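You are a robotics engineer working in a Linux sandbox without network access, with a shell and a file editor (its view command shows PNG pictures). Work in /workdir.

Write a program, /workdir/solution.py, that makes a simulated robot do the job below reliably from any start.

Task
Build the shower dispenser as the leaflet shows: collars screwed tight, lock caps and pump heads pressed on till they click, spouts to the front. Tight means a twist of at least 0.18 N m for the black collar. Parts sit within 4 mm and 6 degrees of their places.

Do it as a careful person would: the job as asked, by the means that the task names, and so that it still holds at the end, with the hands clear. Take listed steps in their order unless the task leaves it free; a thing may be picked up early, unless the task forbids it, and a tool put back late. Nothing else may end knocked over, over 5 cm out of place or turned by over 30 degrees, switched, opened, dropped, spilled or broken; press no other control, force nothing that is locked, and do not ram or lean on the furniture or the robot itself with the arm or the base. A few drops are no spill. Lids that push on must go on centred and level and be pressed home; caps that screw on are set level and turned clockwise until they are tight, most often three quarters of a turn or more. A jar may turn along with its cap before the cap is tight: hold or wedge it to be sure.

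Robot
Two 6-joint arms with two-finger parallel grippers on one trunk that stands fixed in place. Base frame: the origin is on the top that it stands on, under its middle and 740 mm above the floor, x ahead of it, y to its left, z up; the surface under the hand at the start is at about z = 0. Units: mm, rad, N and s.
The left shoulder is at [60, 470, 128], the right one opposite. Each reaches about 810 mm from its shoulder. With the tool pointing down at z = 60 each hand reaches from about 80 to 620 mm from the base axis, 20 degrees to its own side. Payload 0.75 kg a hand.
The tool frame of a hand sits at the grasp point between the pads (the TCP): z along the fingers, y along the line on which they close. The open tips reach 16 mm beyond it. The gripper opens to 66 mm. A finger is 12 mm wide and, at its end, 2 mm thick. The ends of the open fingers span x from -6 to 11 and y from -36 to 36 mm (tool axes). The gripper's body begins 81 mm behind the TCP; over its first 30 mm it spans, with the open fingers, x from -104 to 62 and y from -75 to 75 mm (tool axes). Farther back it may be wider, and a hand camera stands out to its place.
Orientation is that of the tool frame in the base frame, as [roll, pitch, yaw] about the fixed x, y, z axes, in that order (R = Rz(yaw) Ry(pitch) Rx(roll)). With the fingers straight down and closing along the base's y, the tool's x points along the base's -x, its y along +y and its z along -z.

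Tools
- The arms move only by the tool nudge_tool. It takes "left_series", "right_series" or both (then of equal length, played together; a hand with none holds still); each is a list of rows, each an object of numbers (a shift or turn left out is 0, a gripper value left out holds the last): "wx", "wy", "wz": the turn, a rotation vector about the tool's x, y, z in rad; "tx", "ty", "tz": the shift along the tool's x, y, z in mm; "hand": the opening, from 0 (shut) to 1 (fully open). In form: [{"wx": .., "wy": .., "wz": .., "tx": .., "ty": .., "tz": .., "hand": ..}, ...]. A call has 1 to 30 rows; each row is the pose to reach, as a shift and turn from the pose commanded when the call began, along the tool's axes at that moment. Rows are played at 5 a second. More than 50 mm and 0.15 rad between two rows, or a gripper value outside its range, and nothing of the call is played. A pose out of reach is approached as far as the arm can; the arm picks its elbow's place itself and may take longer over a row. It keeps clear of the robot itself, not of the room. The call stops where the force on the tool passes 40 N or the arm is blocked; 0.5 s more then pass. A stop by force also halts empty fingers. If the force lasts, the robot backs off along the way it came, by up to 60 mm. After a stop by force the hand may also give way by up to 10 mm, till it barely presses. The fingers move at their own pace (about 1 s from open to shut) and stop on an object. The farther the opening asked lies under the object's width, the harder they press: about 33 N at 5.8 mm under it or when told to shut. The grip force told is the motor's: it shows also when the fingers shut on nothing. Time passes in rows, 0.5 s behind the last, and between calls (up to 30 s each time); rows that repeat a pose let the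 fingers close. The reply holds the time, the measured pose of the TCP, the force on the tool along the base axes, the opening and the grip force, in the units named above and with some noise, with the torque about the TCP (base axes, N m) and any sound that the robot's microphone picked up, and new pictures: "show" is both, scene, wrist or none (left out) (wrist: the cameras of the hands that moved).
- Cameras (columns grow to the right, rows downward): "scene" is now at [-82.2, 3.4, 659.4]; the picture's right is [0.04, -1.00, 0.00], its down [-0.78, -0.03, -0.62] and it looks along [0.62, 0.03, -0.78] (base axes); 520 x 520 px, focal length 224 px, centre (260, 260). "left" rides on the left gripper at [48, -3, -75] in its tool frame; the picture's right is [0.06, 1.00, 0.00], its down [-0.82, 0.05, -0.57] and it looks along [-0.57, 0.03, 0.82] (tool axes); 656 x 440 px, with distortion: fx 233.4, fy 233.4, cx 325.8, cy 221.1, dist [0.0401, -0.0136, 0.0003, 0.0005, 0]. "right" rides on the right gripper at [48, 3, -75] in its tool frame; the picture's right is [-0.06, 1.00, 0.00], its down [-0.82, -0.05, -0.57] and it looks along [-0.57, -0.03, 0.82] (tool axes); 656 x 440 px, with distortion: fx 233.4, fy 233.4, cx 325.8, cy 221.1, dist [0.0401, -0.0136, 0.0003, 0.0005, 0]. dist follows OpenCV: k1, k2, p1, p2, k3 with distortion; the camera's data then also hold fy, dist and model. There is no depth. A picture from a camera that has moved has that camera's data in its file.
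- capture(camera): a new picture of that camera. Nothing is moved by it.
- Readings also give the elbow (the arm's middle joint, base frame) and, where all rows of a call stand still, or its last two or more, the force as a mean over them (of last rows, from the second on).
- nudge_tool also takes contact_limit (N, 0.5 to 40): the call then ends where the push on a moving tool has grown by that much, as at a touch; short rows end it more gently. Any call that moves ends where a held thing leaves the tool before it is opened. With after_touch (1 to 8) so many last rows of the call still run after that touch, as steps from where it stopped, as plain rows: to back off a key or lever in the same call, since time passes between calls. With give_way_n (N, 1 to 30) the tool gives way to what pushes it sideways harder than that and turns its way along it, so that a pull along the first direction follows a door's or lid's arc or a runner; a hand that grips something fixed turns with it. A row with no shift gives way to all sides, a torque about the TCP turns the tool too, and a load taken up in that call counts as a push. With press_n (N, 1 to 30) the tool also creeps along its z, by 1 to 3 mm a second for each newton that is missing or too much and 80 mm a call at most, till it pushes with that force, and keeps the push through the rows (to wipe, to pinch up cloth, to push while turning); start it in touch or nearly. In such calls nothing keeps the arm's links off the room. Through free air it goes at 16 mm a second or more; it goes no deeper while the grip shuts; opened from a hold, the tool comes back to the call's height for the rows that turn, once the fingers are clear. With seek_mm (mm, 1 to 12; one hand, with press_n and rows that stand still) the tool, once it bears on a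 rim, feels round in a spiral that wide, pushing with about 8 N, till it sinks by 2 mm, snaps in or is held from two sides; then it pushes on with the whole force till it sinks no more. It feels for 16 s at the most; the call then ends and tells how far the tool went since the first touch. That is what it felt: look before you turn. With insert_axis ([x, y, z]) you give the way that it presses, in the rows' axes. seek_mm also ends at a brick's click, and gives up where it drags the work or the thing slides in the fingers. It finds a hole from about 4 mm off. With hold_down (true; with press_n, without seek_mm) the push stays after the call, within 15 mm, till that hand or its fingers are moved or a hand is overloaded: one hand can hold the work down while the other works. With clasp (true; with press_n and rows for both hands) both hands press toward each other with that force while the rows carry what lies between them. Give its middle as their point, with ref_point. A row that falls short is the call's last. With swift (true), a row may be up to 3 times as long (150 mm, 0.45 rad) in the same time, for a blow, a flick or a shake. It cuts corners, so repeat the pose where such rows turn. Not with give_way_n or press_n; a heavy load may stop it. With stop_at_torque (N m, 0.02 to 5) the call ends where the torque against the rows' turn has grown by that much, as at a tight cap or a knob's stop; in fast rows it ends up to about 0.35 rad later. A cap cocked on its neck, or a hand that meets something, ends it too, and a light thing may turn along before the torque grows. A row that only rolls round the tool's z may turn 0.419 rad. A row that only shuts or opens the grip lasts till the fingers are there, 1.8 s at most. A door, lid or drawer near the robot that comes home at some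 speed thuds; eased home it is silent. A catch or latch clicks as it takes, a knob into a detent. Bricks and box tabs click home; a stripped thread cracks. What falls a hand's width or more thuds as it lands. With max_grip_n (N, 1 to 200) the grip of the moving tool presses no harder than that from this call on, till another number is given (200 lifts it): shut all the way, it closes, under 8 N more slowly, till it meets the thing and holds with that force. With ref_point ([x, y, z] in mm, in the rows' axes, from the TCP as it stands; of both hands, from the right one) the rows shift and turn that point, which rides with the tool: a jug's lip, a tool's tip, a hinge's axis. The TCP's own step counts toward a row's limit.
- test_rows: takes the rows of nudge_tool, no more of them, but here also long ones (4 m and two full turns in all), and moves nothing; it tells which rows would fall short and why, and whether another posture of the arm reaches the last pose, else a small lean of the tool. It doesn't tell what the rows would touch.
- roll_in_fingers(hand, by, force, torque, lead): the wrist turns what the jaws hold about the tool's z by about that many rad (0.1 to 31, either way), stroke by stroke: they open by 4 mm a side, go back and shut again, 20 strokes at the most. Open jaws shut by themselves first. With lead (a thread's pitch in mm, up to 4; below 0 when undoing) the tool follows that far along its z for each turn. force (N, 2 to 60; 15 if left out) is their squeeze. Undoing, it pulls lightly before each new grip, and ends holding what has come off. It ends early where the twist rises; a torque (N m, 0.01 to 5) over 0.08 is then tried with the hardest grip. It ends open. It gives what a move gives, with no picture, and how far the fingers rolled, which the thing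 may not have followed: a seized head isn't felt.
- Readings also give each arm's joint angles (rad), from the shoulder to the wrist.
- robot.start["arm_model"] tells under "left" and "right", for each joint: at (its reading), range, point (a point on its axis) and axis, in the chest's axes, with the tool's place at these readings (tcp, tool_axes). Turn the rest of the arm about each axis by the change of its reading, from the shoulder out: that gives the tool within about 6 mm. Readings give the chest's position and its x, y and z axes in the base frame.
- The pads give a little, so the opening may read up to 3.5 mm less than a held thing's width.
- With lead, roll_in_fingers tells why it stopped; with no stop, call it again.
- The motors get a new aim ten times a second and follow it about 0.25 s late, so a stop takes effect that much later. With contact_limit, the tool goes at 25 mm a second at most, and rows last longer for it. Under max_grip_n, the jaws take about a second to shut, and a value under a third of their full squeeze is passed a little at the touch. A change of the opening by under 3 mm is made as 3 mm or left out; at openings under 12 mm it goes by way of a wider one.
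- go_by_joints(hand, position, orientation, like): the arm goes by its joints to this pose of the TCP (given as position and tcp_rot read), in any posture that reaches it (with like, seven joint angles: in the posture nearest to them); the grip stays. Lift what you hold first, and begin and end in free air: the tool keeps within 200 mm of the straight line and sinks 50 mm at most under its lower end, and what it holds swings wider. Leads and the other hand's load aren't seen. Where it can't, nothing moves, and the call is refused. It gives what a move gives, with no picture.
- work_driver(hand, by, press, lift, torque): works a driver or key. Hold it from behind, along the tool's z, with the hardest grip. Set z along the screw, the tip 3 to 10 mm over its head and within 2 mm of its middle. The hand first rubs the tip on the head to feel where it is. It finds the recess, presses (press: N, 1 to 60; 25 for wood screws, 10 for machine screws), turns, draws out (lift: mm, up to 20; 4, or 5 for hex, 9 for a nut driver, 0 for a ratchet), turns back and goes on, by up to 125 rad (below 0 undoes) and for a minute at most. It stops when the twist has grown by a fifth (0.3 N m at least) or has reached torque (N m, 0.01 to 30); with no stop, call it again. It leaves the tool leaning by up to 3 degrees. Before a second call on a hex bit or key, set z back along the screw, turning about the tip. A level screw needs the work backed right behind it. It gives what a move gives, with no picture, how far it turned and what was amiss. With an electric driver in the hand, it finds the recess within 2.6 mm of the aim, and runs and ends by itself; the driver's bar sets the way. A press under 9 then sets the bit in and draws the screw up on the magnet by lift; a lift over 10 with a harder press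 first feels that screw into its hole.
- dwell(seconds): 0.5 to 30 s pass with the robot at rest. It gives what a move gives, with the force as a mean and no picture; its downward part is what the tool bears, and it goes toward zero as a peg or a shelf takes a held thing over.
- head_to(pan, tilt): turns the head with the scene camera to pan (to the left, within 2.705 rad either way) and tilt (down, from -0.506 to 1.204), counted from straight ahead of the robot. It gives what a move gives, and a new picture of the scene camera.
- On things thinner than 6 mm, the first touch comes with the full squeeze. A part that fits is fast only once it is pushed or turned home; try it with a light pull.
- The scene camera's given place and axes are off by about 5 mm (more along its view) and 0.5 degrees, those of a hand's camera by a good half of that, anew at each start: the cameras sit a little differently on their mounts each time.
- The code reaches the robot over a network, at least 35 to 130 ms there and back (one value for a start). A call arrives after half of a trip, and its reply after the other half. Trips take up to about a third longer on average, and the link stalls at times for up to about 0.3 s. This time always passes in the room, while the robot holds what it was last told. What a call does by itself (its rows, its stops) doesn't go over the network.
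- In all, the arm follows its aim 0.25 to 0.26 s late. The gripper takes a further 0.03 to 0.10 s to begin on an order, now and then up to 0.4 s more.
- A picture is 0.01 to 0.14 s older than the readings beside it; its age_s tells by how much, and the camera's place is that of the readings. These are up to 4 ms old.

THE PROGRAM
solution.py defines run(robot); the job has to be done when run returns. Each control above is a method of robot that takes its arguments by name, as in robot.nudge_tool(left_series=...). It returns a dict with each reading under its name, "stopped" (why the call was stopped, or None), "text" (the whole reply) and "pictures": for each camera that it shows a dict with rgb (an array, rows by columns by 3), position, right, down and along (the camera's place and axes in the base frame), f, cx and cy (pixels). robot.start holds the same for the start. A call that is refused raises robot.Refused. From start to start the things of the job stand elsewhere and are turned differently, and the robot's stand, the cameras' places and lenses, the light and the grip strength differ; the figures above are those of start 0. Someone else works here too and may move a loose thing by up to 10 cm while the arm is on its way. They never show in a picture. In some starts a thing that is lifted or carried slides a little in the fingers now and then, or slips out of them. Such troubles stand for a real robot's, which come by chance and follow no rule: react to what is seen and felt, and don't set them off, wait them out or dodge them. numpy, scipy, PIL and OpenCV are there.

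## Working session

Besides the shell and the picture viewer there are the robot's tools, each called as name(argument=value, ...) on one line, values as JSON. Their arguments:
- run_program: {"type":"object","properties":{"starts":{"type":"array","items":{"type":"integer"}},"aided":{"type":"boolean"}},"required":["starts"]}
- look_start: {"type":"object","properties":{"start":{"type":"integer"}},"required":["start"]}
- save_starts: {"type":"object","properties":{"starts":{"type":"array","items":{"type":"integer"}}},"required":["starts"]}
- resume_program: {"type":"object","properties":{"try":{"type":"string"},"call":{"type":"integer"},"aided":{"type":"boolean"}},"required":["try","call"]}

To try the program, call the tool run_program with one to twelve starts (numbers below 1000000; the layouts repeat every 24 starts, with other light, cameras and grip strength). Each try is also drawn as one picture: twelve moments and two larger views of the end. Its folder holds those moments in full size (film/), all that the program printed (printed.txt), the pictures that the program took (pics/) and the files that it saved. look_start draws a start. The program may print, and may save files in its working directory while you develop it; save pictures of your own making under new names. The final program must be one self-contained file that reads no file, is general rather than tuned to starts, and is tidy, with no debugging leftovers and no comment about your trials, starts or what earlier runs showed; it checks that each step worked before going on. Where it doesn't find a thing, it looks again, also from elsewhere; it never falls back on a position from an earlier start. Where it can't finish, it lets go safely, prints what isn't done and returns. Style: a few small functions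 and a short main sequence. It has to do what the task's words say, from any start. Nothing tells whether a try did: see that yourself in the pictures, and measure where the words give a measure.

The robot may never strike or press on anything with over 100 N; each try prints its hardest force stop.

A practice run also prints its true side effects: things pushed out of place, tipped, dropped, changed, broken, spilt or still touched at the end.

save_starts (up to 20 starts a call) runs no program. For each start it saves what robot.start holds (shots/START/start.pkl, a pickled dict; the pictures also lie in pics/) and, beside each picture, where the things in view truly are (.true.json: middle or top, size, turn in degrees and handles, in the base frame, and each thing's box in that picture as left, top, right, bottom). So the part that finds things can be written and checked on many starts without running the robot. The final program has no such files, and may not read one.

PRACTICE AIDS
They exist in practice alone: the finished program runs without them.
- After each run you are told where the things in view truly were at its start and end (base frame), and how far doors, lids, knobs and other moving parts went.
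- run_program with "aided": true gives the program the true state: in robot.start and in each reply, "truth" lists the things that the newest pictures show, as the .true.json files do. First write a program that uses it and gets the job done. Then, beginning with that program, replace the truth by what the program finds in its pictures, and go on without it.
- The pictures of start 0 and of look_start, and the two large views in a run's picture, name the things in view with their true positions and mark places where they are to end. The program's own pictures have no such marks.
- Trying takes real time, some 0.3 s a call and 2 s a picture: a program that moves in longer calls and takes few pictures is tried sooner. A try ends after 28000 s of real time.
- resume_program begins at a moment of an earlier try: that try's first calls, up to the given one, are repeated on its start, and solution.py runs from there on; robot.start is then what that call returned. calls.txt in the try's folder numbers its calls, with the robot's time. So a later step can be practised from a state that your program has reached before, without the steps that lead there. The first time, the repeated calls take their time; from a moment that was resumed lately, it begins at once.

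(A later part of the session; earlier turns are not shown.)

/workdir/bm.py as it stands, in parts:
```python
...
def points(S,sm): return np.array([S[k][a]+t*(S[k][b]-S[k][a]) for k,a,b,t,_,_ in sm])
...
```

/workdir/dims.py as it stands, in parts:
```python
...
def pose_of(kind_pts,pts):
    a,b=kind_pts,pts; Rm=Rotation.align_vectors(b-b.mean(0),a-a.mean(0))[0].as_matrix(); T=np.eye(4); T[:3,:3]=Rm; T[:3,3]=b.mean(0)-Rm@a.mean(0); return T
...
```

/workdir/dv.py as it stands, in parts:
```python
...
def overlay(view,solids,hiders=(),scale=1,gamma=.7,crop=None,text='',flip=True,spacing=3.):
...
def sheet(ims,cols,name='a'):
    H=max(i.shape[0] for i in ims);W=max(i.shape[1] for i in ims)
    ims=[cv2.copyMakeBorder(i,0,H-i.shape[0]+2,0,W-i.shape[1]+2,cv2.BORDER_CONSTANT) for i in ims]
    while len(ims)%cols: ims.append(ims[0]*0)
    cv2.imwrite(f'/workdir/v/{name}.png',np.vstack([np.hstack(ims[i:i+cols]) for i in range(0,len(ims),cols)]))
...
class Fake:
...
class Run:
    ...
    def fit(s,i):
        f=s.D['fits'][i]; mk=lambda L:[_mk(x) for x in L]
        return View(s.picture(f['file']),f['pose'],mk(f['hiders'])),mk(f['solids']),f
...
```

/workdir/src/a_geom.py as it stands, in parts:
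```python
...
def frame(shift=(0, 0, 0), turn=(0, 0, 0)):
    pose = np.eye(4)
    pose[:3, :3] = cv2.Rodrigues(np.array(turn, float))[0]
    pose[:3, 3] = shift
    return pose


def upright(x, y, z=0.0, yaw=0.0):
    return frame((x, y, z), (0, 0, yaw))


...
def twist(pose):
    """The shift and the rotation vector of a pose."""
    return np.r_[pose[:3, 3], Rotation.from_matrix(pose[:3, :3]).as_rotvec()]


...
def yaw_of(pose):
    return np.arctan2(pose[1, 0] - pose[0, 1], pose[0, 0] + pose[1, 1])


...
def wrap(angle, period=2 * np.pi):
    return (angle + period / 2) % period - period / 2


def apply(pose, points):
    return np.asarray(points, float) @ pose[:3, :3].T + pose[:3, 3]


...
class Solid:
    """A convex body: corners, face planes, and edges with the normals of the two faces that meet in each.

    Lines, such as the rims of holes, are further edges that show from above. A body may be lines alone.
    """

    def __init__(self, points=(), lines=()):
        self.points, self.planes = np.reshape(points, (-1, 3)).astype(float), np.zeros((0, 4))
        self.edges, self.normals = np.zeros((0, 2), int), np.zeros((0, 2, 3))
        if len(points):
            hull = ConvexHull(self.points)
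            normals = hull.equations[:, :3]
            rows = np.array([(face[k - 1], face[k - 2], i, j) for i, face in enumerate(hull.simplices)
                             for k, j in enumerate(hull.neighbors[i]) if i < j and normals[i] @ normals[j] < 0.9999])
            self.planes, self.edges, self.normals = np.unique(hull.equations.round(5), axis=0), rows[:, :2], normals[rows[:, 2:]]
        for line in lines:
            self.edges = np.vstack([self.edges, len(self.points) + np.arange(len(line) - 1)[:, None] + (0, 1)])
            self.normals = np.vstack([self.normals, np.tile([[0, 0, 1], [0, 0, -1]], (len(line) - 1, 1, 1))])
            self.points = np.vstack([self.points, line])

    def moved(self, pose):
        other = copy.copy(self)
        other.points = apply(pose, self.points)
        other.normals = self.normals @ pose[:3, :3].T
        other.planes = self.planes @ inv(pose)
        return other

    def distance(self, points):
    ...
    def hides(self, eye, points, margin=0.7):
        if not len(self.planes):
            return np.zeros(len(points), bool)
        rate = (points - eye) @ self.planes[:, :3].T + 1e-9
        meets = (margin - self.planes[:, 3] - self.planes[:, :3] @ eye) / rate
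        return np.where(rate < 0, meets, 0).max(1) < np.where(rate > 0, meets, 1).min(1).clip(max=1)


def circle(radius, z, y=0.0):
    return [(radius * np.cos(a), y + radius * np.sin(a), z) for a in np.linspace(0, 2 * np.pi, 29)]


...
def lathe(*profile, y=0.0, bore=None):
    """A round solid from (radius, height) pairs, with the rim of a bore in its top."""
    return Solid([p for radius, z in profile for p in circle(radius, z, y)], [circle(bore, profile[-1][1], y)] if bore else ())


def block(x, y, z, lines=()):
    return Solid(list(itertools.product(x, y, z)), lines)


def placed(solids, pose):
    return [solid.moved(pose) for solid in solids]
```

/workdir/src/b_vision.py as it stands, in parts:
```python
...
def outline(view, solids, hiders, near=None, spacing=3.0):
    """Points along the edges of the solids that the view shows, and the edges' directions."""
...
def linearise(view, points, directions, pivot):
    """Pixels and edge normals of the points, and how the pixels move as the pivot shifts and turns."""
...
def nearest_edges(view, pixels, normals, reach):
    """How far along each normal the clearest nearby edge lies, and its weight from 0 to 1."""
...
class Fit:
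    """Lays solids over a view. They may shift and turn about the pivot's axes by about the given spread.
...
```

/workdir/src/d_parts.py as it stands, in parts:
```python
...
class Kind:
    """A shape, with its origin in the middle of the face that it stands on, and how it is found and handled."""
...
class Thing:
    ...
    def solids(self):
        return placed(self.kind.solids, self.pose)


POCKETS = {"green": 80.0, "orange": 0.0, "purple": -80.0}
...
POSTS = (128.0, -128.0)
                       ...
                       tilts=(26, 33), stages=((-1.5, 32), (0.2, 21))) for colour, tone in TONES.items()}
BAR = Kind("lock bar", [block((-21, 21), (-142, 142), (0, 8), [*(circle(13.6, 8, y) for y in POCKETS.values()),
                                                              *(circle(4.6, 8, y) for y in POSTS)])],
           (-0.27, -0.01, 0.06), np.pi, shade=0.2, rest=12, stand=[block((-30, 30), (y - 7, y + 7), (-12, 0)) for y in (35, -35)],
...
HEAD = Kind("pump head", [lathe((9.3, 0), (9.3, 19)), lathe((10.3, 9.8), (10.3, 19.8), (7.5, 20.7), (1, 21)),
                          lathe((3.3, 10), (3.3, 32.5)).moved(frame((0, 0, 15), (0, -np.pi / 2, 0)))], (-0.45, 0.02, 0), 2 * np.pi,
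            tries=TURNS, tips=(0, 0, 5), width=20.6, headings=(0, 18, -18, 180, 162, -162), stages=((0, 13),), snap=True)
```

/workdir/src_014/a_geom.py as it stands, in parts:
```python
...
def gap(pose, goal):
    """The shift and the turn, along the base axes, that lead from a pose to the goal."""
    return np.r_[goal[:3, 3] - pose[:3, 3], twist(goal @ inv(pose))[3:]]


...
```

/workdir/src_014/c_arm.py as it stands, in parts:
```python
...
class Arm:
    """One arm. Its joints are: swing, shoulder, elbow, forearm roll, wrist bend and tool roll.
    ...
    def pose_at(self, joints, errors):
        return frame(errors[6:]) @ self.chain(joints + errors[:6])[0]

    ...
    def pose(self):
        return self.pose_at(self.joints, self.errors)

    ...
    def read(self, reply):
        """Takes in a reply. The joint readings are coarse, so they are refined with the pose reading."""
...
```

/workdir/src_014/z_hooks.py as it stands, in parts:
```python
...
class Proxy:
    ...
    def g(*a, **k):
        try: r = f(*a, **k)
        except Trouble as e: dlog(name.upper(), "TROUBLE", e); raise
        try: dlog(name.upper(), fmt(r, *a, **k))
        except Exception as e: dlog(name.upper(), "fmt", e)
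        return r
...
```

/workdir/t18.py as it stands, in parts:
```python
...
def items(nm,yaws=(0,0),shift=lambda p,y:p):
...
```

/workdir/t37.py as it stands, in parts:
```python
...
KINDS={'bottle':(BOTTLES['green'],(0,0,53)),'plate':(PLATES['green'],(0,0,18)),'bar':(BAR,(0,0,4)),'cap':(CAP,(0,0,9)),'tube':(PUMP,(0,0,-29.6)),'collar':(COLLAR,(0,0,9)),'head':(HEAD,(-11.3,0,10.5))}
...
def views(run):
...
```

View /workdir/v/a.png

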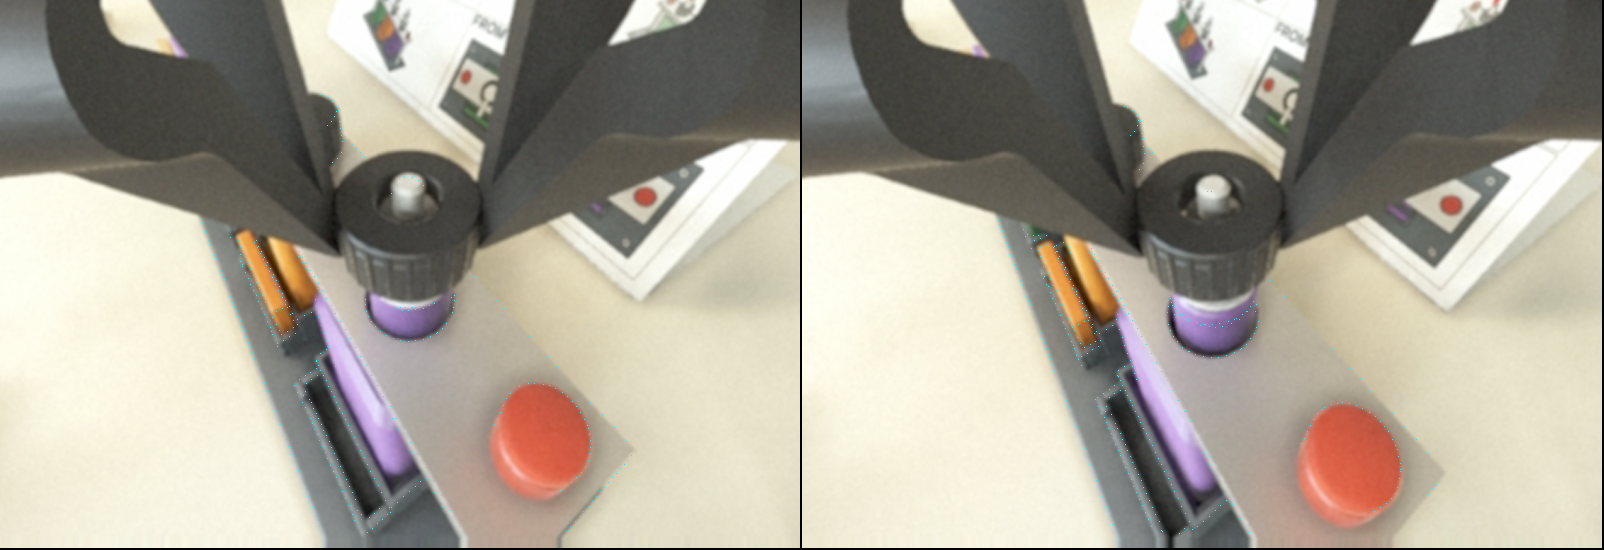

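```bash
cd /workdir; cat > t47.py <<'EOF'
from t37 import *
import re
for s in (1,3,5,8,11):
    R,V=views('014_start%d'%s); C=R.D['calls']; M=R.D['moves']; out=[]
    A=Arm(Fake(R.D['start']),'left')
    for l in open(R.dir+'/dev.txt'):
        if ' LOWER ' not in l or 'floor -2' not in l: continue
        n=int(l[1:].split()[0]); left=float(l.split()[3]); vs=[v for v in V if n-12<int(v[1].split('_')[0])<n]
        if not vs or vs[-1][0]!='plate': continue
        _,fl,i,j,P,B=vs[-1]; m=int(fl.split('_')[0]); d=[x for x in M if x['who']=='lower' and m<x['n']<=n][0]
        A.errors=d['errors']; A.width=50; A.read(C[m-1][2]); T0=A.pose; T1=A.pose_at(d['q0'],A.errors); Q=inv(B)@T1@inv(T0)@B@P
        tilt=57.3*twist(upright(0,0,0,-yaw_of(Q))@Q)[3:5]
        out.append('%s(%.1f %.1f|%.1f %.1f %.1f)'%('OK' if left<3 else 'x%d'%left,Q[0,3]+34.4,wrap(Q[1,3],80),*tilt,57.3*yaw_of(Q)))
    print(s,' '.join(out))
EOF
python3 t47.py
```

```text
1 x15(0.2 0.1|-0.1 0.0 0.1) x14(0.4 -0.4|-0.2 0.2 0.1) x14(0.3 0.8|-0.1 0.1 0.1) x15(-0.1 -1.2|-0.1 0.0 0.2) x15(1.3 -0.2|-0.0 0.2 0.2) x16(-1.3 -0.1|-0.1 0.1 -0.1) OK(0.7 -0.4|-0.1 -0.2 0.1) OK(-2.3 -0.6|-0.1 0.3 -0.2) x16(0.8 -0.1|-0.1 -0.2 0.1) x16(1.0 -1.3|-0.3 -0.2 -0.2) OK(-0.0 0.9|-0.1 0.3 -0.1)
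3 OK(0.4 0.2|-0.1 0.1 0.2) x16(0.4 -0.2|-0.1 -0.2 0.1) OK(0.7 0.0|-0.3 0.0 -0.0) OK(0.6 -0.4|0.0 -0.3 0.1)
5 x16(0.5 -0.0|-0.2 -0.3 0.0) x16(0.3 -0.1|-0.2 -0.2 0.0) OK(0.3 0.5|-0.1 0.4 0.1) x16(0.7 -1.1|-0.2 0.3 -0.1) x16(0.4 -0.8|-0.2 0.3 -0.3) OK(0.6 1.0|-0.3 -0.2 -0.1)
8 OK(0.2 0.9|0.2 0.0 0.2) OK(0.6 -0.1|-0.0 -0.2 0.1) x15(-0.0 -0.2|0.1 0.1 0.1) x15(0.4 -0.5|-0.2 -0.1 0.0) OK(0.5 1.1|-0.0 -0.2 0.2)
11 x15(0.5 -0.0|-0.2 0.2 0.1) x16(0.3 -0.4|0.1 -0.1 0.1) OK(0.4 1.1|0.1 0.2 -0.1) x16(0.4 -0.3|-0.0 -0.1 0.1) x16(0.1 -0.8|-0.3 -0.2 -0.1) x15(0.1 -0.9|-0.4 -0.1 0.2) x16(-0.2 -0.3|0.3 -0.0 0.0) x16(0.7 -0.5|-0.2 0.3 0.0) OK(-0.1 -0.7|0.0 -0.1 -0.2) x15(0.1 0.1|0.1 -0.0 -0.1) x15(-0.0 0.5|0.1 -0.3 0.0) OK(0.2 1.2|-0.1 -0.1 -0.1)
```

```bash
cd /workdir; cat > t48.py <<'EOF'
from t37 import *
D=collections.defaultdict(list)
for s in (1,3,5,8,11):
    R,V=views('014_start%d'%s); M=R.D['moves']; AR={k:Arm(Fake(R.D['start']),k) for k in('left','right')}
    for a,b in zip(M,M[1:]):
        if b['who']=='lower' and a['who']!='lower':
            vs=[v for v in V if b['n']-9<int(v[1].split('_')[0])<b['n']]
            if not vs: continue
            A=AR[b['side']]; g=gap(A.pose_at(b['q0'],b['errors']),A.pose_at(b['q'],b['errors']))
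            if g[2]<-5.3: D[vs[-1][0],b['side']].append(np.r_[g[:3],1000*(b['q']-b['want'])])
for k,d in D.items(): print(k,len(d),np.mean(d,0).round(1),'sd',np.std(d,0).round(1))
EOF
python3 t48.py
```

```text
('bottle', 'left') 14 [ 0.9 -1.5 -7.8  0.1  1.1  0.7 -0.3 -4.9 -0.2] sd [0.3 0.4 1.3 0.6 2.6 2.  1.4 2.4 0.9]
('plate', 'left') 31 [-0.  -1.  -6.9 -0.4 -0.4  0.4  0.2 -3.4 -3.3] sd [0.4 0.6 1.1 0.9 2.4 1.4 2.7 3.2 3.4]
('bar', 'left') 11 [ 0.2 -0.3 -7.2  0.  -1.4  3.1  0.2 -4.3  0. ] sd [0.4 0.6 1.3 0.5 2.6 2.1 1.3 1.8 0.5]
('cap', 'right') 5 [ 0.1  0.4 -6.5  0.2 -2.1  1.3  0.1 -3.1  0.7] sd [0.4 0.3 0.6 0.8 2.3 2.2 1.2 3.2 1. ]
('tube', 'right') 28 [-0.2  0.  -8.   0.1  0.   2.7  0.9 -0.4  0.5] sd [0.3 0.5 1.5 0.5 3.  3.2 1.4 3.9 1. ]
('collar', 'left') 1 [ 0.1  0.3 -7.4  0.8 -1.   2.5 -0.2 -1.   1.2] sd [0. 0. 0. 0. 0. 0. 0. 0. 0.]
('collar', 'right') 25 [-0.2  0.3 -7.5  0.2 -0.1  2.1  1.  -1.5  0.2] sd [0.4 0.6 1.4 0.6 2.6 3.9 1.4 4.1 0.9]
('bottle', 'right') 1 [ 0.5  0.3 -6.1 -1.  -2.7  1.7  0.6  0.2 -1.1] sd [0. 0. 0. 0. 0. 0. 0. 0. 0.]
('cap', 'left') 1 [-0.   0.2 -5.3  0.4 -4.2  0.1 -0.3  1.9 -4.3] sd [0. 0. 0. 0. 0. 0. 0. 0. 0.]
```

```bash
cd /workdir; export OMP_NUM_THREADS=1 OPENBLAS_NUM_THREADS=1; python3 - <<'EOF'
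def sub(f,a,b,n=1):
    s=open(f).read(); assert a in s,(f,a); open(f,'w').write(s.replace(a,b,n))
f='src/a_geom.py'
sub(f,'''    Lines, such as the rims of holes, are further edges that show from above. A body may be lines alone.
    """

    def __init__(self, points=(), lines=()):
        self.points, self.planes = np.reshape(points, (-1, 3)).astype(float), np.zeros((0, 4))
''','''    Lines are further edges that show from above; a body may be lines alone. Bores run through it along z,
    each given by its y and its radius.
    """

    def __init__(self, points=(), lines=(), bores=()):
        self.points, self.planes = np.reshape(points, (-1, 3)).astype(float), np.zeros((0, 4))
        self.bores = [(frame((0, y, self.points[:, 2].max())), radius, np.ptp(self.points[:, 2])) for y, radius in bores]
''')
sub(f,'        for line in lines:\n','        for line in [*lines, *(apply(top, circle(radius, 0)) for top, radius, _ in self.bores)]:\n')
sub(f,'''        other.planes = self.planes @ inv(pose)
''','''        other.planes = self.planes @ inv(pose)
        other.bores = [(pose @ top, radius, depth) for top, radius, depth in self.bores]
''')
sub(f,'''        return np.where(rate < 0, meets, 0).max(1) < np.where(rate > 0, meets, 1).min(1).clip(max=1)
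''','''        hidden = np.where(rate < 0, meets, 0).max(1) < np.where(rate > 0, meets, 1).min(1).clip(max=1)
        for top, radius, depth in self.bores:
            start, ends = apply(inv(top), eye), apply(inv(top), points)
            shares = (np.array([0 * ends[:, 2], ends[:, 2].clip(-depth)]) - start[2]) / (ends[:, 2] - start[2] + 1e-9)
            hidden &= norm(start[:2] + shares[..., None] * (ends - start)[:, :2], axis=2).max(0) > radius - margin
        return hidden
''')
sub(f,'''with the rim of a bore in its top."""
    return Solid([p for radius, z in profile for p in circle(radius, z, y)], [circle(bore, profile[-1][1], y)] if bore else ())''','''and the radius of its bore if it has one."""
    return Solid([p for radius, z in profile for p in circle(radius, z, y)], bores=[(y, bore)] if bore else ())''')
sub(f,'''def block(x, y, z, lines=()):
    return Solid(list(itertools.product(x, y, z)), lines)''','''def block(x, y, z, bores=()):
    return Solid(list(itertools.product(x, y, z)), bores=bores)''')
sub('src/d_parts.py','''[block((-21, 21), (-142, 142), (0, 8), [*(circle(13.6, 8, y) for y in POCKETS.values()),
                                                              *(circle(4.6, 8, y) for y in POSTS)])],''','''[block((-21, 21), (-142.3, 142.3), (0, 8), [*((y, 13.5) for y in POCKETS.values()), *((y, 4.4) for y in POSTS)])],''')
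EOF
cat > t49.py <<'EOF'
from t37 import *
OLDHEAD=Kind('h',[lathe((9.6, 0), (10.3, 5.4), (10.3, 17), (6, 20.3), (1, 21))],(0,0,0)); KINDS['head']=(OLDHEAD,KINDS['head'][1])
ims=[]
for s in (1,11):
    R,V=views('014_start%d'%s); F=R.D['fits']; held=None; lastn=0
    for n,fl,i,j,P,B in V:
        if n!='head': continue
        j=min(k for k in range(j-2,j+1) if F[k]['file']==fl and F[k]['who'].startswith('in_hand'))
        v,S,f=R.fit(j); v.hiders=v.hiders[-4:]; P0=pose_of(OLDHEAD.solids[0].points,S[0].points); m=int(fl.split('_')[0])
        if m-lastn>20: held=inv(v.pose)@P0; pv=inv(v.pose)@f['pivot']
        lastn=m; P0=v.pose@held; out=[]
        for sp in ((1.2,.25,1.2,.003,.025,.04),(1.2,.25,1.2,.003,.008,.04)):
            g=Fit(v,placed(HEAD.solids,P0),v.pose@pv,sp); Q=inv(B)@g.move@P0; c=apply(Q,(-11,0,10.5))+(334,50,0)
            T=min([t for t in R.rep[fl]['truth'] if 'head' in t['name']],key=lambda t:norm(t['centre']-c))
            out.append('step %s err %s yaw %.1f m %.2f'%((g.step*[1,1,1,57,57,57])[[0,2,4]].round(1),(c-T['centre']).round(1),wrap(57.3*yaw_of(Q)-T['yaw'],90),g.match))
        print(fl,T['tilt'],' | '.join(out)); ims.append(overlay(v,placed(HEAD.solids,g.move@P0),scale=2.3,crop=(110,140),text=fl))
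sheet(ims[:10],5)
EOF
python3 t49.py
```

```text
1045_left 0 step [-0.7 -1.1  1.1] err [ 1.2 -0.4 -0. ] yaw -1.1 m 0.52 | step [-0.5 -1.4  0.1] err [ 1.4 -0.5 -0.4] yaw -1.0 m 0.53
1078_right 0 step [-0.7 -0.3 -1.5] err [ 3.6  0.6 -2.5] yaw -0.1 m 0.48 | step [-1.5 -0.2 -0.1] err [ 2.8  0.4 -2.2] yaw -0.2 m 0.45
1081_right 3 step [-1.7 -0.3  0.7] err [ 2.6  0.4 -2. ] yaw 0.2 m 0.49 | step [-1.4 -0.4  0.1] err [ 2.9  0.5 -2.1] yaw -0.0 m 0.44
1109_right 1 step [-0.9  1.1 -0.2] err [ 2.  -0.9 -2.2] yaw -1.8 m 0.61 | step [-1.   1.1 -0. ] err [ 1.9 -0.9 -2.1] yaw -1.9 m 0.66
1223_left 1 step [-0.8 -0.6  0.7] err [-1.   1.8 -0. ] yaw -1.7 m 0.60 | step [-0.6 -0.8  0.2] err [-0.8  1.7 -0.2] yaw -1.6 m 0.58
1228_left 2 step [-0.8 -0.8  1.2] err [-1.3  1.9 -0.3] yaw -1.3 m 0.59 | step [-0.6 -0.9  0.2] err [-1.   1.8 -0.6] yaw -1.2 m 0.57
1289_left 1 step [-1.3 -0.9  0.5] err [-0.2 -0.8  1.5] yaw -0.2 m 0.59 | step [-1.1 -1.   0.1] err [-0.  -0.9  1.3] yaw -0.1 m 0.58
1294_left 1 step [-1.4 -0.9  0.6] err [-0.2 -0.3  1.7] yaw -0.7 m 0.59 | step [-1.2 -1.1  0.1] err [ 0.  -0.4  1.5] yaw -0.6 m 0.55
1299_left 1 step [-1.4 -0.8  1. ] err [-0.1 -0.7  1.7] yaw -1.0 m 0.60 | step [-1.2 -0.9  0.2] err [ 0.1 -0.7  1.4] yaw -0.9 m 0.55
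1330_right 1 step [-0.5  1.3  0.8] err [-0.5  0.5  1.3] yaw 1.3 m 0.64 | step [-0.4  1.2  0.2] err [-0.4  0.6  1.1] yaw 1.3 m 0.63
```

View /workdir/v/a.png

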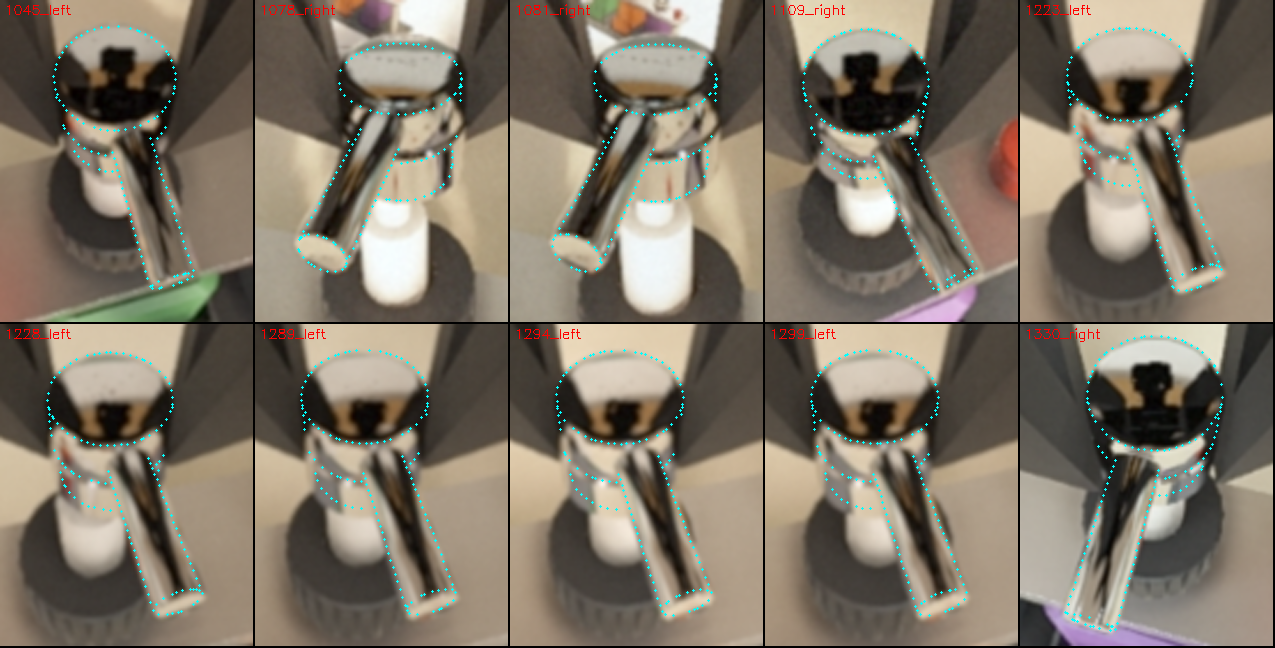

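```bash
cd /workdir; export OMP_NUM_THREADS=1 OPENBLAS_NUM_THREADS=1; cat > t50.py <<'EOF'
from t37 import *
from multiprocessing import Pool
def one(s):
    R=Run('014_start%d'%s); out=[]
    for side in('left','right'):
      for who in (('calibrate',),('register',)):
        ids=[i for i,f in enumerate(R.D['fits']) if f['who'].startswith(who) and side in f['file'] and f['match']>.62]
        ids=ids[::1+len(ids)//14]; H=np.zeros((4,4)); b=np.zeros(4)
        for i in ids:
            v,S,f=R.fit(i); S=placed(S,f['move']); X,Dr=outline(v,S,[]); px,nr,rt=linearise(v,X,Dr,v.pose); o,c=nearest_edges(v,px,nr,1.5)
            u=px-v.centre; r2=(u**2).sum(1)/v.focal**2; un=(u*nr).sum(1)
            J=np.c_[(nr[...,None]*rt).sum(1),un/100,nr,un*r2/100]; d=np.zeros(10); pr=np.diag(np.array([3,3,3,.02,.02,.02,1,1,1,1])**-2.)
            for _ in range(5):
                w=c/(1+((o-J@d)/.5)**2); A=(J.T*w)@J; g=(J.T*w)@o; d=np.linalg.solve(A+pr,g)
            K=np.linalg.solve(A[:6,:6]+pr[:6,:6],np.c_[A[:6,6:],g[:6]]); H+=A[6:,6:]-A[6:,:6]@K[:,:4]; b+=g[6:]-A[6:,:6]@K[:,4]
        if ids: out.append('%d %s %s n%d f%%,cx,cy,k%% %s sd %s'%(s,side,who[0][:3],len(ids),np.linalg.solve(H,b).round(2),np.sqrt(np.diag(inv(H))).round(2)))
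    return '\n'.join(out)
print('\n'.join(Pool(2).map(one,(1,3,8,11))))
EOF
python3 t50.py
```

```text
1 left cal n6 f%,cx,cy,k% [-0.1  -0.27 -0.72 -0.15] sd [0.28 0.72 1.02 0.37]
1 left reg n11 f%,cx,cy,k% [ 0.16  0.09 -1.96 -0.17] sd [0.22 0.39 0.45 0.07]
1 right cal n6 f%,cx,cy,k% [ 0.3   0.5  -2.36  0.13] sd [0.29 0.65 0.97 0.35]
1 right reg n11 f%,cx,cy,k% [-0.21  0.22 -1.23  0.11] sd [0.21 0.41 0.5  0.09]
3 left cal n6 f%,cx,cy,k% [-0.14  0.51 -0.63 -0.36] sd [0.27 0.66 1.02 0.34]
3 left reg n13 f%,cx,cy,k% [ 0.5  -0.01 -2.58  0.01] sd [0.24 0.4  0.5  0.06]
3 right cal n6 f%,cx,cy,k% [ 0.03 -0.69 -0.86 -0.34] sd [0.26 0.73 1.05 0.35]
3 right reg n10 f%,cx,cy,k% [-0.66 -0.06 -1.26  0.14] sd [0.3  0.68 0.89 0.22]
8 left cal n6 f%,cx,cy,k% [ 0.04  0.54 -0.64 -0.52] sd [0.28 0.57 0.92 0.32]
8 left reg n12 f%,cx,cy,k% [ 0.71  0.46 -2.84 -0.03] sd [0.29 0.44 0.58 0.06]
8 right cal n6 f%,cx,cy,k% [ 0.12  0.06 -1.84 -0.15] sd [0.29 0.7  0.96 0.35]
8 right reg n9 f%,cx,cy,k% [ 0.1  -0.72 -1.81  0.45] sd [0.36 0.8  1.28 0.42]
11 left cal n6 f%,cx,cy,k% [ 0.07  0.67 -1.12 -0.5 ] sd [0.28 0.6  0.9  0.32]
11 left reg n12 f%,cx,cy,k% [ 0.33  0.8  -1.64 -0.04] sd [0.22 0.42 0.48 0.04]
11 right cal n6 f%,cx,cy,k% [ 0.03 -0.94 -2.06 -0.4 ] sd [0.25 0.59 0.88 0.31]
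11 right reg n12 f%,cx,cy,k% [ 0.1   1.31 -0.22  0.41] sd [0.27 0.59 0.71 0.19]
```

```bash
cd /workdir && wc -l src/* && cat src/a_geom.py src/b_vision.py
```

```text
  140 src/a_geom.py
  177 src/b_vision.py
  241 src/c_arm.py
   87 src/d_parts.py
   65 src/e_find.py
   88 src/f_plan.py
  123 src/g_bench.py
  257 src/h_job.py
   84 src/z_hooks.py
 1262 total
"""Builds the shower dispenser: finds each part, fits its outline in the hand cameras, and sets it in place.

Lengths are in mm and angles in rad. A pose is a 4 x 4 matrix in the robot's base frame.
"""
import copy
import itertools
from dataclasses import dataclass, replace
from functools import cached_property

import cv2
import numpy as np
from numpy.linalg import inv, norm
from scipy.optimize import least_squares
from scipy.spatial import ConvexHull
from scipy.spatial.transform import Rotation


class Trouble(Exception):
    """A step that did not work out."""


# ---------------------------------------------------------------- geometry

def frame(shift=(0, 0, 0), turn=(0, 0, 0)):
    pose = np.eye(4)
    pose[:3, :3] = cv2.Rodrigues(np.array(turn, float))[0]
    pose[:3, 3] = shift
    return pose


def upright(x, y, z=0.0, yaw=0.0):
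    return frame((x, y, z), (0, 0, yaw))


def raised(pose, height):
    return upright(0, 0, height) @ pose


def twist(pose):
    """The shift and the rotation vector of a pose."""
    return np.r_[pose[:3, 3], Rotation.from_matrix(pose[:3, :3]).as_rotvec()]


def gap(pose, goal):
    """The shift and the turn, along the base axes, that lead from a pose to the goal."""
    return np.r_[goal[:3, 3] - pose[:3, 3], twist(goal @ inv(pose))[3:]]


def shifted(pose, step):
    moved = frame(turn=step[3:]) @ pose
    moved[:3, 3] = pose[:3, 3] + step[:3]
    return moved


def yaw_of(pose):
    return np.arctan2(pose[1, 0] - pose[0, 1], pose[0, 0] + pose[1, 1])


def lean_of(pose):
    return np.arccos(np.clip(pose[2, 2], -1, 1))


def wrap(angle, period=2 * np.pi):
    return (angle + period / 2) % period - period / 2


def apply(pose, points):
    return np.asarray(points, float) @ pose[:3, :3].T + pose[:3, 3]


def grid(area, step):
    return np.array([(x, y, 0) for x in np.arange(*area[0], step) for y in np.arange(*area[1], step)])


class Solid:
    """A convex body: corners, face planes, and edges with the normals of the two faces that meet in each.

    Lines are further edges that show from above; a body may be lines alone. Bores run through it along z,
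    each given by its y and its radius.
    """

    def __init__(self, points=(), lines=(), bores=()):
        self.points, self.planes = np.reshape(points, (-1, 3)).astype(float), np.zeros((0, 4))
        self.bores = [(frame((0, y, self.points[:, 2].max())), radius, np.ptp(self.points[:, 2])) for y, radius in bores]
        self.edges, self.normals = np.zeros((0, 2), int), np.zeros((0, 2, 3))
        if len(points):
            hull = ConvexHull(self.points)
            normals = hull.equations[:, :3]
            rows = np.array([(face[k - 1], face[k - 2], i, j) for i, face in enumerate(hull.simplices)
                             for k, j in enumerate(hull.neighbors[i]) if i < j and normals[i] @ normals[j] < 0.9999])
            self.planes, self.edges, self.normals = np.unique(hull.equations.round(5), axis=0), rows[:, :2], normals[rows[:, 2:]]
        for line in [*lines, *(apply(top, circle(radius, 0)) for top, radius, _ in self.bores)]:
            self.edges = np.vstack([self.edges, len(self.points) + np.arange(len(line) - 1)[:, None] + (0, 1)])
            self.normals = np.vstack([self.normals, np.tile([[0, 0, 1], [0, 0, -1]], (len(line) - 1, 1, 1))])
            self.points = np.vstack([self.points, line])

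    def moved(self, pose):
        other = copy.copy(self)
        other.points = apply(pose, self.points)
        other.normals = self.normals @ pose[:3, :3].T
        other.planes = self.planes @ inv(pose)
        other.bores = [(pose @ top, radius, depth) for top, radius, depth in self.bores]
        return other

    def distance(self, points):
        return (points @ self.planes[:, :3].T + self.planes[:, 3]).max(-1)

    def hides(self, eye, points, margin=0.7):
        if not len(self.planes):
            return np.zeros(len(points), bool)
        rate = (points - eye) @ self.planes[:, :3].T + 1e-9
        meets = (margin - self.planes[:, 3] - self.planes[:, :3] @ eye) / rate
        hidden = np.where(rate < 0, meets, 0).max(1) < np.where(rate > 0, meets, 1).min(1).clip(max=1)
        for top, radius, depth in self.bores:
            start, ends = apply(inv(top), eye), apply(inv(top), points)
            shares = (np.array([0 * ends[:, 2], ends[:, 2].clip(-depth)]) - start[2]) / (ends[:, 2] - start[2] + 1e-9)
            hidden &= norm(start[:2] + shares[..., None] * (ends - start)[:, :2], axis=2).max(0) > radius - margin
        return hidden


def circle(radius, z, y=0.0):
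    return [(radius * np.cos(a), y + radius * np.sin(a), z) for a in np.linspace(0, 2 * np.pi, 29)]


def rounded_square(half, radius, z):
    corner = [(half - radius + radius * np.cos(a), half - radius + radius * np.sin(a), z) for a in np.linspace(0, np.pi / 2, 4)]
    return [point for k in range(4) for point in apply(upright(0, 0, 0, k * np.pi / 2), corner)]


def lathe(*profile, y=0.0, bore=None):
    """A round solid from (radius, height) pairs, and the radius of its bore if it has one."""
    return Solid([p for radius, z in profile for p in circle(radius, z, y)], bores=[(y, bore)] if bore else ())


def block(x, y, z, bores=()):
    return Solid(list(itertools.product(x, y, z)), bores=bores)


def placed(solids, pose):
    return [solid.moved(pose) for solid in solids]


# ---------------------------------------------------------------- outlines in pictures

class View:
    """A picture, freed of distortion, with its camera's pose and the solids that stand in front of everything."""

    def __init__(self, picture, pose=None, hiders=()):
        self.focal, self.centre = picture["f"], np.array([picture["cx"], picture["cy"]])
        lens = np.array([[self.focal, 0, self.centre[0]], [0, self.focal, self.centre[1]], [0, 0, 1]])
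        rgb = np.asarray(picture["rgb"], np.float32)
        self.size = np.array(rgb.shape[1::-1])
        maps = cv2.initUndistortRectifyMap(lens, np.array(picture.get("dist", [0] * 5), float), None, lens,
                                           rgb.shape[1::-1], cv2.CV_32FC1)
        self.rgb = cv2.GaussianBlur(cv2.remap(rgb, *maps, cv2.INTER_CUBIC, borderMode=cv2.BORDER_REPLICATE), (0, 0), 0.6)
        self.grain = 0.6 + np.median(norm(self.rgb[2:] - self.rgb[:-2], axis=2))
        logs = np.log(self.rgb.clip(0) + 12)
        self.tones = logs[..., [1, 0, 2]] - logs[..., 1:2] * np.float32([0, 1, 1])
        if pose is None:
            axes = Rotation.from_matrix(np.array([picture[k] for k in ("right", "down", "along")]).T)
            pose = frame(picture["position"], axes.as_rotvec())
        self.picture, self.pose, self.hiders = picture, pose, list(hiders)
        self.table, self.paints = self.table_tone(), {}

    def project(self, points):
        seen = apply(inv(self.pose), points)
        return seen[..., :2] / np.maximum(seen[..., 2:], 1.0) * self.focal + self.centre

    def inside(self, pixels, border=8):
        return ((pixels > border) & (pixels < self.size - border)).all(-1)

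    def pick(self, image, pixels):
        at = np.rint(pixels).astype(int).clip(0, self.size - 1)
        return image[at[..., 1], at[..., 0]]

    def table_tone(self):
        pixels = self.project(grid(((50, 520), (-560, 560)), 16))
        tones = self.pick(self.tones, pixels[self.inside(pixels)])
        if len(tones) < 20:
            tones = self.tones[::16, ::16].reshape(-1, 3)
        return np.median(tones[tones[:, 0] >= np.percentile(tones[:, 0], 40)], axis=0)

    def paint(self, kind):
        """How well each pixel agrees with the kind's colour; None for grey and shiny kinds."""
        if kind not in self.paints:
            self.paints[kind] = likeness(self.tones - self.table, kind) if norm(kind.tone) > 0.7 else None
        return self.paints[kind]

    @cached_property
    def ridges(self):
        """For each of eight directions, how clearly each pixel lies on an edge that faces that way."""
        dx, dy = (cv2.Sobel(self.rgb, cv2.CV_32F, *d, scale=0.25) for d in ((1, 0), (0, 1)))
        slopes = [norm(np.float32(np.cos(a)) * dx + np.float32(np.sin(a)) * dy, axis=2) for a in np.arange(8) * np.pi / 8]
        return np.array([cv2.GaussianBlur((s - slopes[k - 4]).clip(0) / (s + np.float32(5 * self.grain)), (0, 0), 1.2)
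                         for k, s in enumerate(slopes)])


def likeness(contrast, kind):
    """How well colour contrasts agree with the kind's, from 0 to 1."""
    weights = np.float32([kind.shade, 1, 1])
    contrast, tone = contrast * weights, np.float32(kind.tone) * weights
    amount = np.maximum(contrast @ tone / (tone @ tone), 1e-3)
    aside = norm(contrast - amount[..., None] * tone, axis=-1) / (0.04 + 0.3 * norm(contrast, axis=-1))
    return np.exp(-aside ** 2 - 1.5 * np.log(amount) ** 2)


def outline(view, solids, hiders, near=None, spacing=3.0):
    """Points along the edges of the solids that the view shows, and the edges' directions."""
    eye, found = view.pose[:3, 3], []
    for k, solid in enumerate(solids):
        a, b = solid.points[solid.edges.T]
        facing = ((eye - a)[:, None] * solid.normals).sum(2) > 0
        sharp = (solid.normals[:, 0] * solid.normals[:, 1]).sum(1) < 0.5
        shown = (facing[:, 0] != facing[:, 1]) | (facing.all(1) & sharp)
        lengths = np.minimum(norm(view.project(a) - view.project(b), axis=1), 900) * shown
        ends = np.cumsum(lengths)
        marks = np.arange(spacing / 2, ends[-1], spacing)
        i = np.searchsorted(ends, marks)
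        share = (ends[i] - marks) / lengths[i]
        found.append(np.c_[a[i] + share[:, None] * (b - a)[i], (b - a)[i], np.full(len(i), k)])
    found = np.vstack(found)
    found = found[view.inside(view.project(found[:, :3])) & (apply(inv(view.pose), found[:, :3])[:, 2] > 15)]
    if near:
        found = found[near.distance(found[:, :3]) < 25]
    for k, solid in enumerate([*solids, *hiders, *view.hiders]):
        found = found[(found[:, 6] == k) | ~solid.hides(eye, found[:, :3])]
    return found[:, :3], found[:, 3:6] / norm(found[:, 3:6], axis=1, keepdims=True)


def linearise(view, points, directions, pivot):
    """Pixels and edge normals of the points, and how the pixels move as the pivot shifts and turns."""
    pixels = view.project(points)
    along = view.project(points + 0.01 * directions) - pixels
    normals = along[:, ::-1] * (1, -1) / (norm(along, axis=1, keepdims=True) + 1e-12)
    rates = [(view.project(apply(pivot @ frame(d[:3], d[3:]) @ inv(pivot), points)) - pixels) * 1e4 for d in 1e-4 * np.eye(6)]
    return pixels, normals, np.stack(rates, -1)


def nearest_edges(view, pixels, normals, reach):
    """How far along each normal the clearest nearby edge lies, and its weight from 0 to 1."""
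    steps = np.arange(-reach - 1.5, reach + 1.6, 0.5)
    profile = 0
    for aside in (-1, 0, 1):
        line = pixels[:, None] + steps[:, None] * normals[:, None] + aside * (normals[:, ::-1] * (1, -1))[:, None]
        profile += cv2.remap(view.rgb, line.astype(np.float32), None, cv2.INTER_LINEAR, borderMode=cv2.BORDER_REPLICATE) / 3
    slope, steps = norm(profile[:, 3:] - profile[:, :-3], axis=2), steps[1:-2] + 0.25
    before, here, after = slope[:, :-2], slope[:, 1:-1], slope[:, 2:]
    clear = (here / (here + 6 * view.grain)) * (here >= before) * (here > after) * (here > 1.5 * view.grain)
    pick = np.arange(len(pixels)), np.argmax(clear * np.exp(-0.5 * (steps[1:-1] / reach) ** 2), 1)
    bend = np.minimum(before[pick] - 2 * here[pick] + after[pick], -1e-6)
    return steps[1:-1][pick[1]] + 0.25 * np.clip((before[pick] - after[pick]) / bend, -1, 1), clear[pick]


def inward(view, solids, pixels, normals):
    """Short steps into the solids' silhouette from these points of their outline; zero at the points within it."""
    mask = np.zeros(view.size[::-1], np.int32)
    for solid in solids:
        cv2.fillConvexPoly(mask, cv2.convexHull(np.rint(view.project(solid.points)).astype(np.int32)), 1)
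    steps = 2.5 * normals
    return steps * (view.pick(mask, pixels + steps) - view.pick(mask, pixels - steps))[:, None]


def coarse_search(view, pixels, normals, rates, spread, paint, inwards):
    """The step within about twice the spread that lays the most of the outline on edges, and around the paint."""
    few = slice(None, None, 1 + len(pixels) // 200)
    pixels, rates, inwards = pixels[few], rates[few], inwards[few]
    facing = np.round(np.arctan2(normals[few, 1], normals[few, 0]) * 8 / np.pi).astype(int) % 8
    dice = np.random.default_rng(0)
    fine = np.minimum(spread / 2, 2 / (np.sqrt((rates ** 2).sum(1).mean(0)) + 1e-9))
    steps = dice.uniform(-2, 2, (int(np.clip(np.prod(2 * spread / fine) / 10, 400, 20000)), 6)) * spread
    for scale in (1.0, 0.5, 0.25, 0):
        at = np.rint(pixels + (steps @ rates.reshape(-1, 6).T).reshape(len(steps), -1, 2)).astype(int).clip(0, view.size - 1)
        scores = view.ridges[facing, at[..., 1], at[..., 0]].mean(1) - 0.003 * ((steps / spread) ** 2).sum(1)
        if paint is not None:
            scores += 0.5 * (view.pick(paint, at + inwards) - view.pick(paint, at - inwards)).mean(1)
        best = steps[np.argsort(-scores)[:20]]
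        steps = np.vstack([best, np.repeat(best, 30, 0) + dice.normal(size=(600, 6)) * fine * scale])
    return best[0]


class Fit:
    """Lays solids over a view. They may shift and turn about the pivot's axes by about the given spread.

    move carries them to where they are seen; match is the share of their outline that lies on edges there.
    With paint, fill and spill tell how much of it lies just inside and just outside. With near, only the
    outline close to that solid counts.
    """

    def __init__(self, view, solids, pivot, spread, hiders=(), paint=None, near=None):
        spread = np.array(spread, float)
        self.step, self.move, self.match, self.count = np.zeros(6), np.eye(4), 0.0, 0
        self.covariance, self.fill, self.spill = np.diag(spread ** 2), 1.0, 0.0
        for reach in (0, 3, 2, 1.5, 1.5):
            moved = placed(solids, self.move)
            points, directions = outline(view, moved, hiders, near)
            if len(points) < 12:
                self.match = 0.0
                return
            pixels, normals, rates = linearise(view, points, directions, pivot @ frame(self.step[:3]))
            inwards = 0 * normals if paint is None else inward(view, moved, pixels, normals)
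            if reach:
                self.refine(*nearest_edges(view, pixels, normals, reach), (normals[..., None] * rates).sum(1), spread, reach / 3)
            else:
                self.step = coarse_search(view, pixels, normals, rates, spread, paint, inwards)
            self.move = pivot @ frame(self.step[:3], self.step[3:]) @ inv(pivot)
        if inwards.any():
            self.fill, self.spill = (view.pick(paint, pixels + side * inwards)[inwards.any(1)].mean() for side in (1, -1))

    def refine(self, offsets, clear, rates, spread, scale):
        change = np.zeros(6)
        for _ in range(5):
            misses = offsets - rates @ change
            weighted = rates.T * clear / (1 + (misses / scale) ** 2) / (2 * scale) ** 2
            self.covariance = inv(weighted @ rates + np.diag(spread ** -2))
            change = self.covariance @ (weighted @ offsets - self.step / spread ** 2)
        self.step = self.step + change
        self.match, self.count = float(np.mean((np.abs(misses) < 0.8) & (clear > 0.25))), len(offsets)
```

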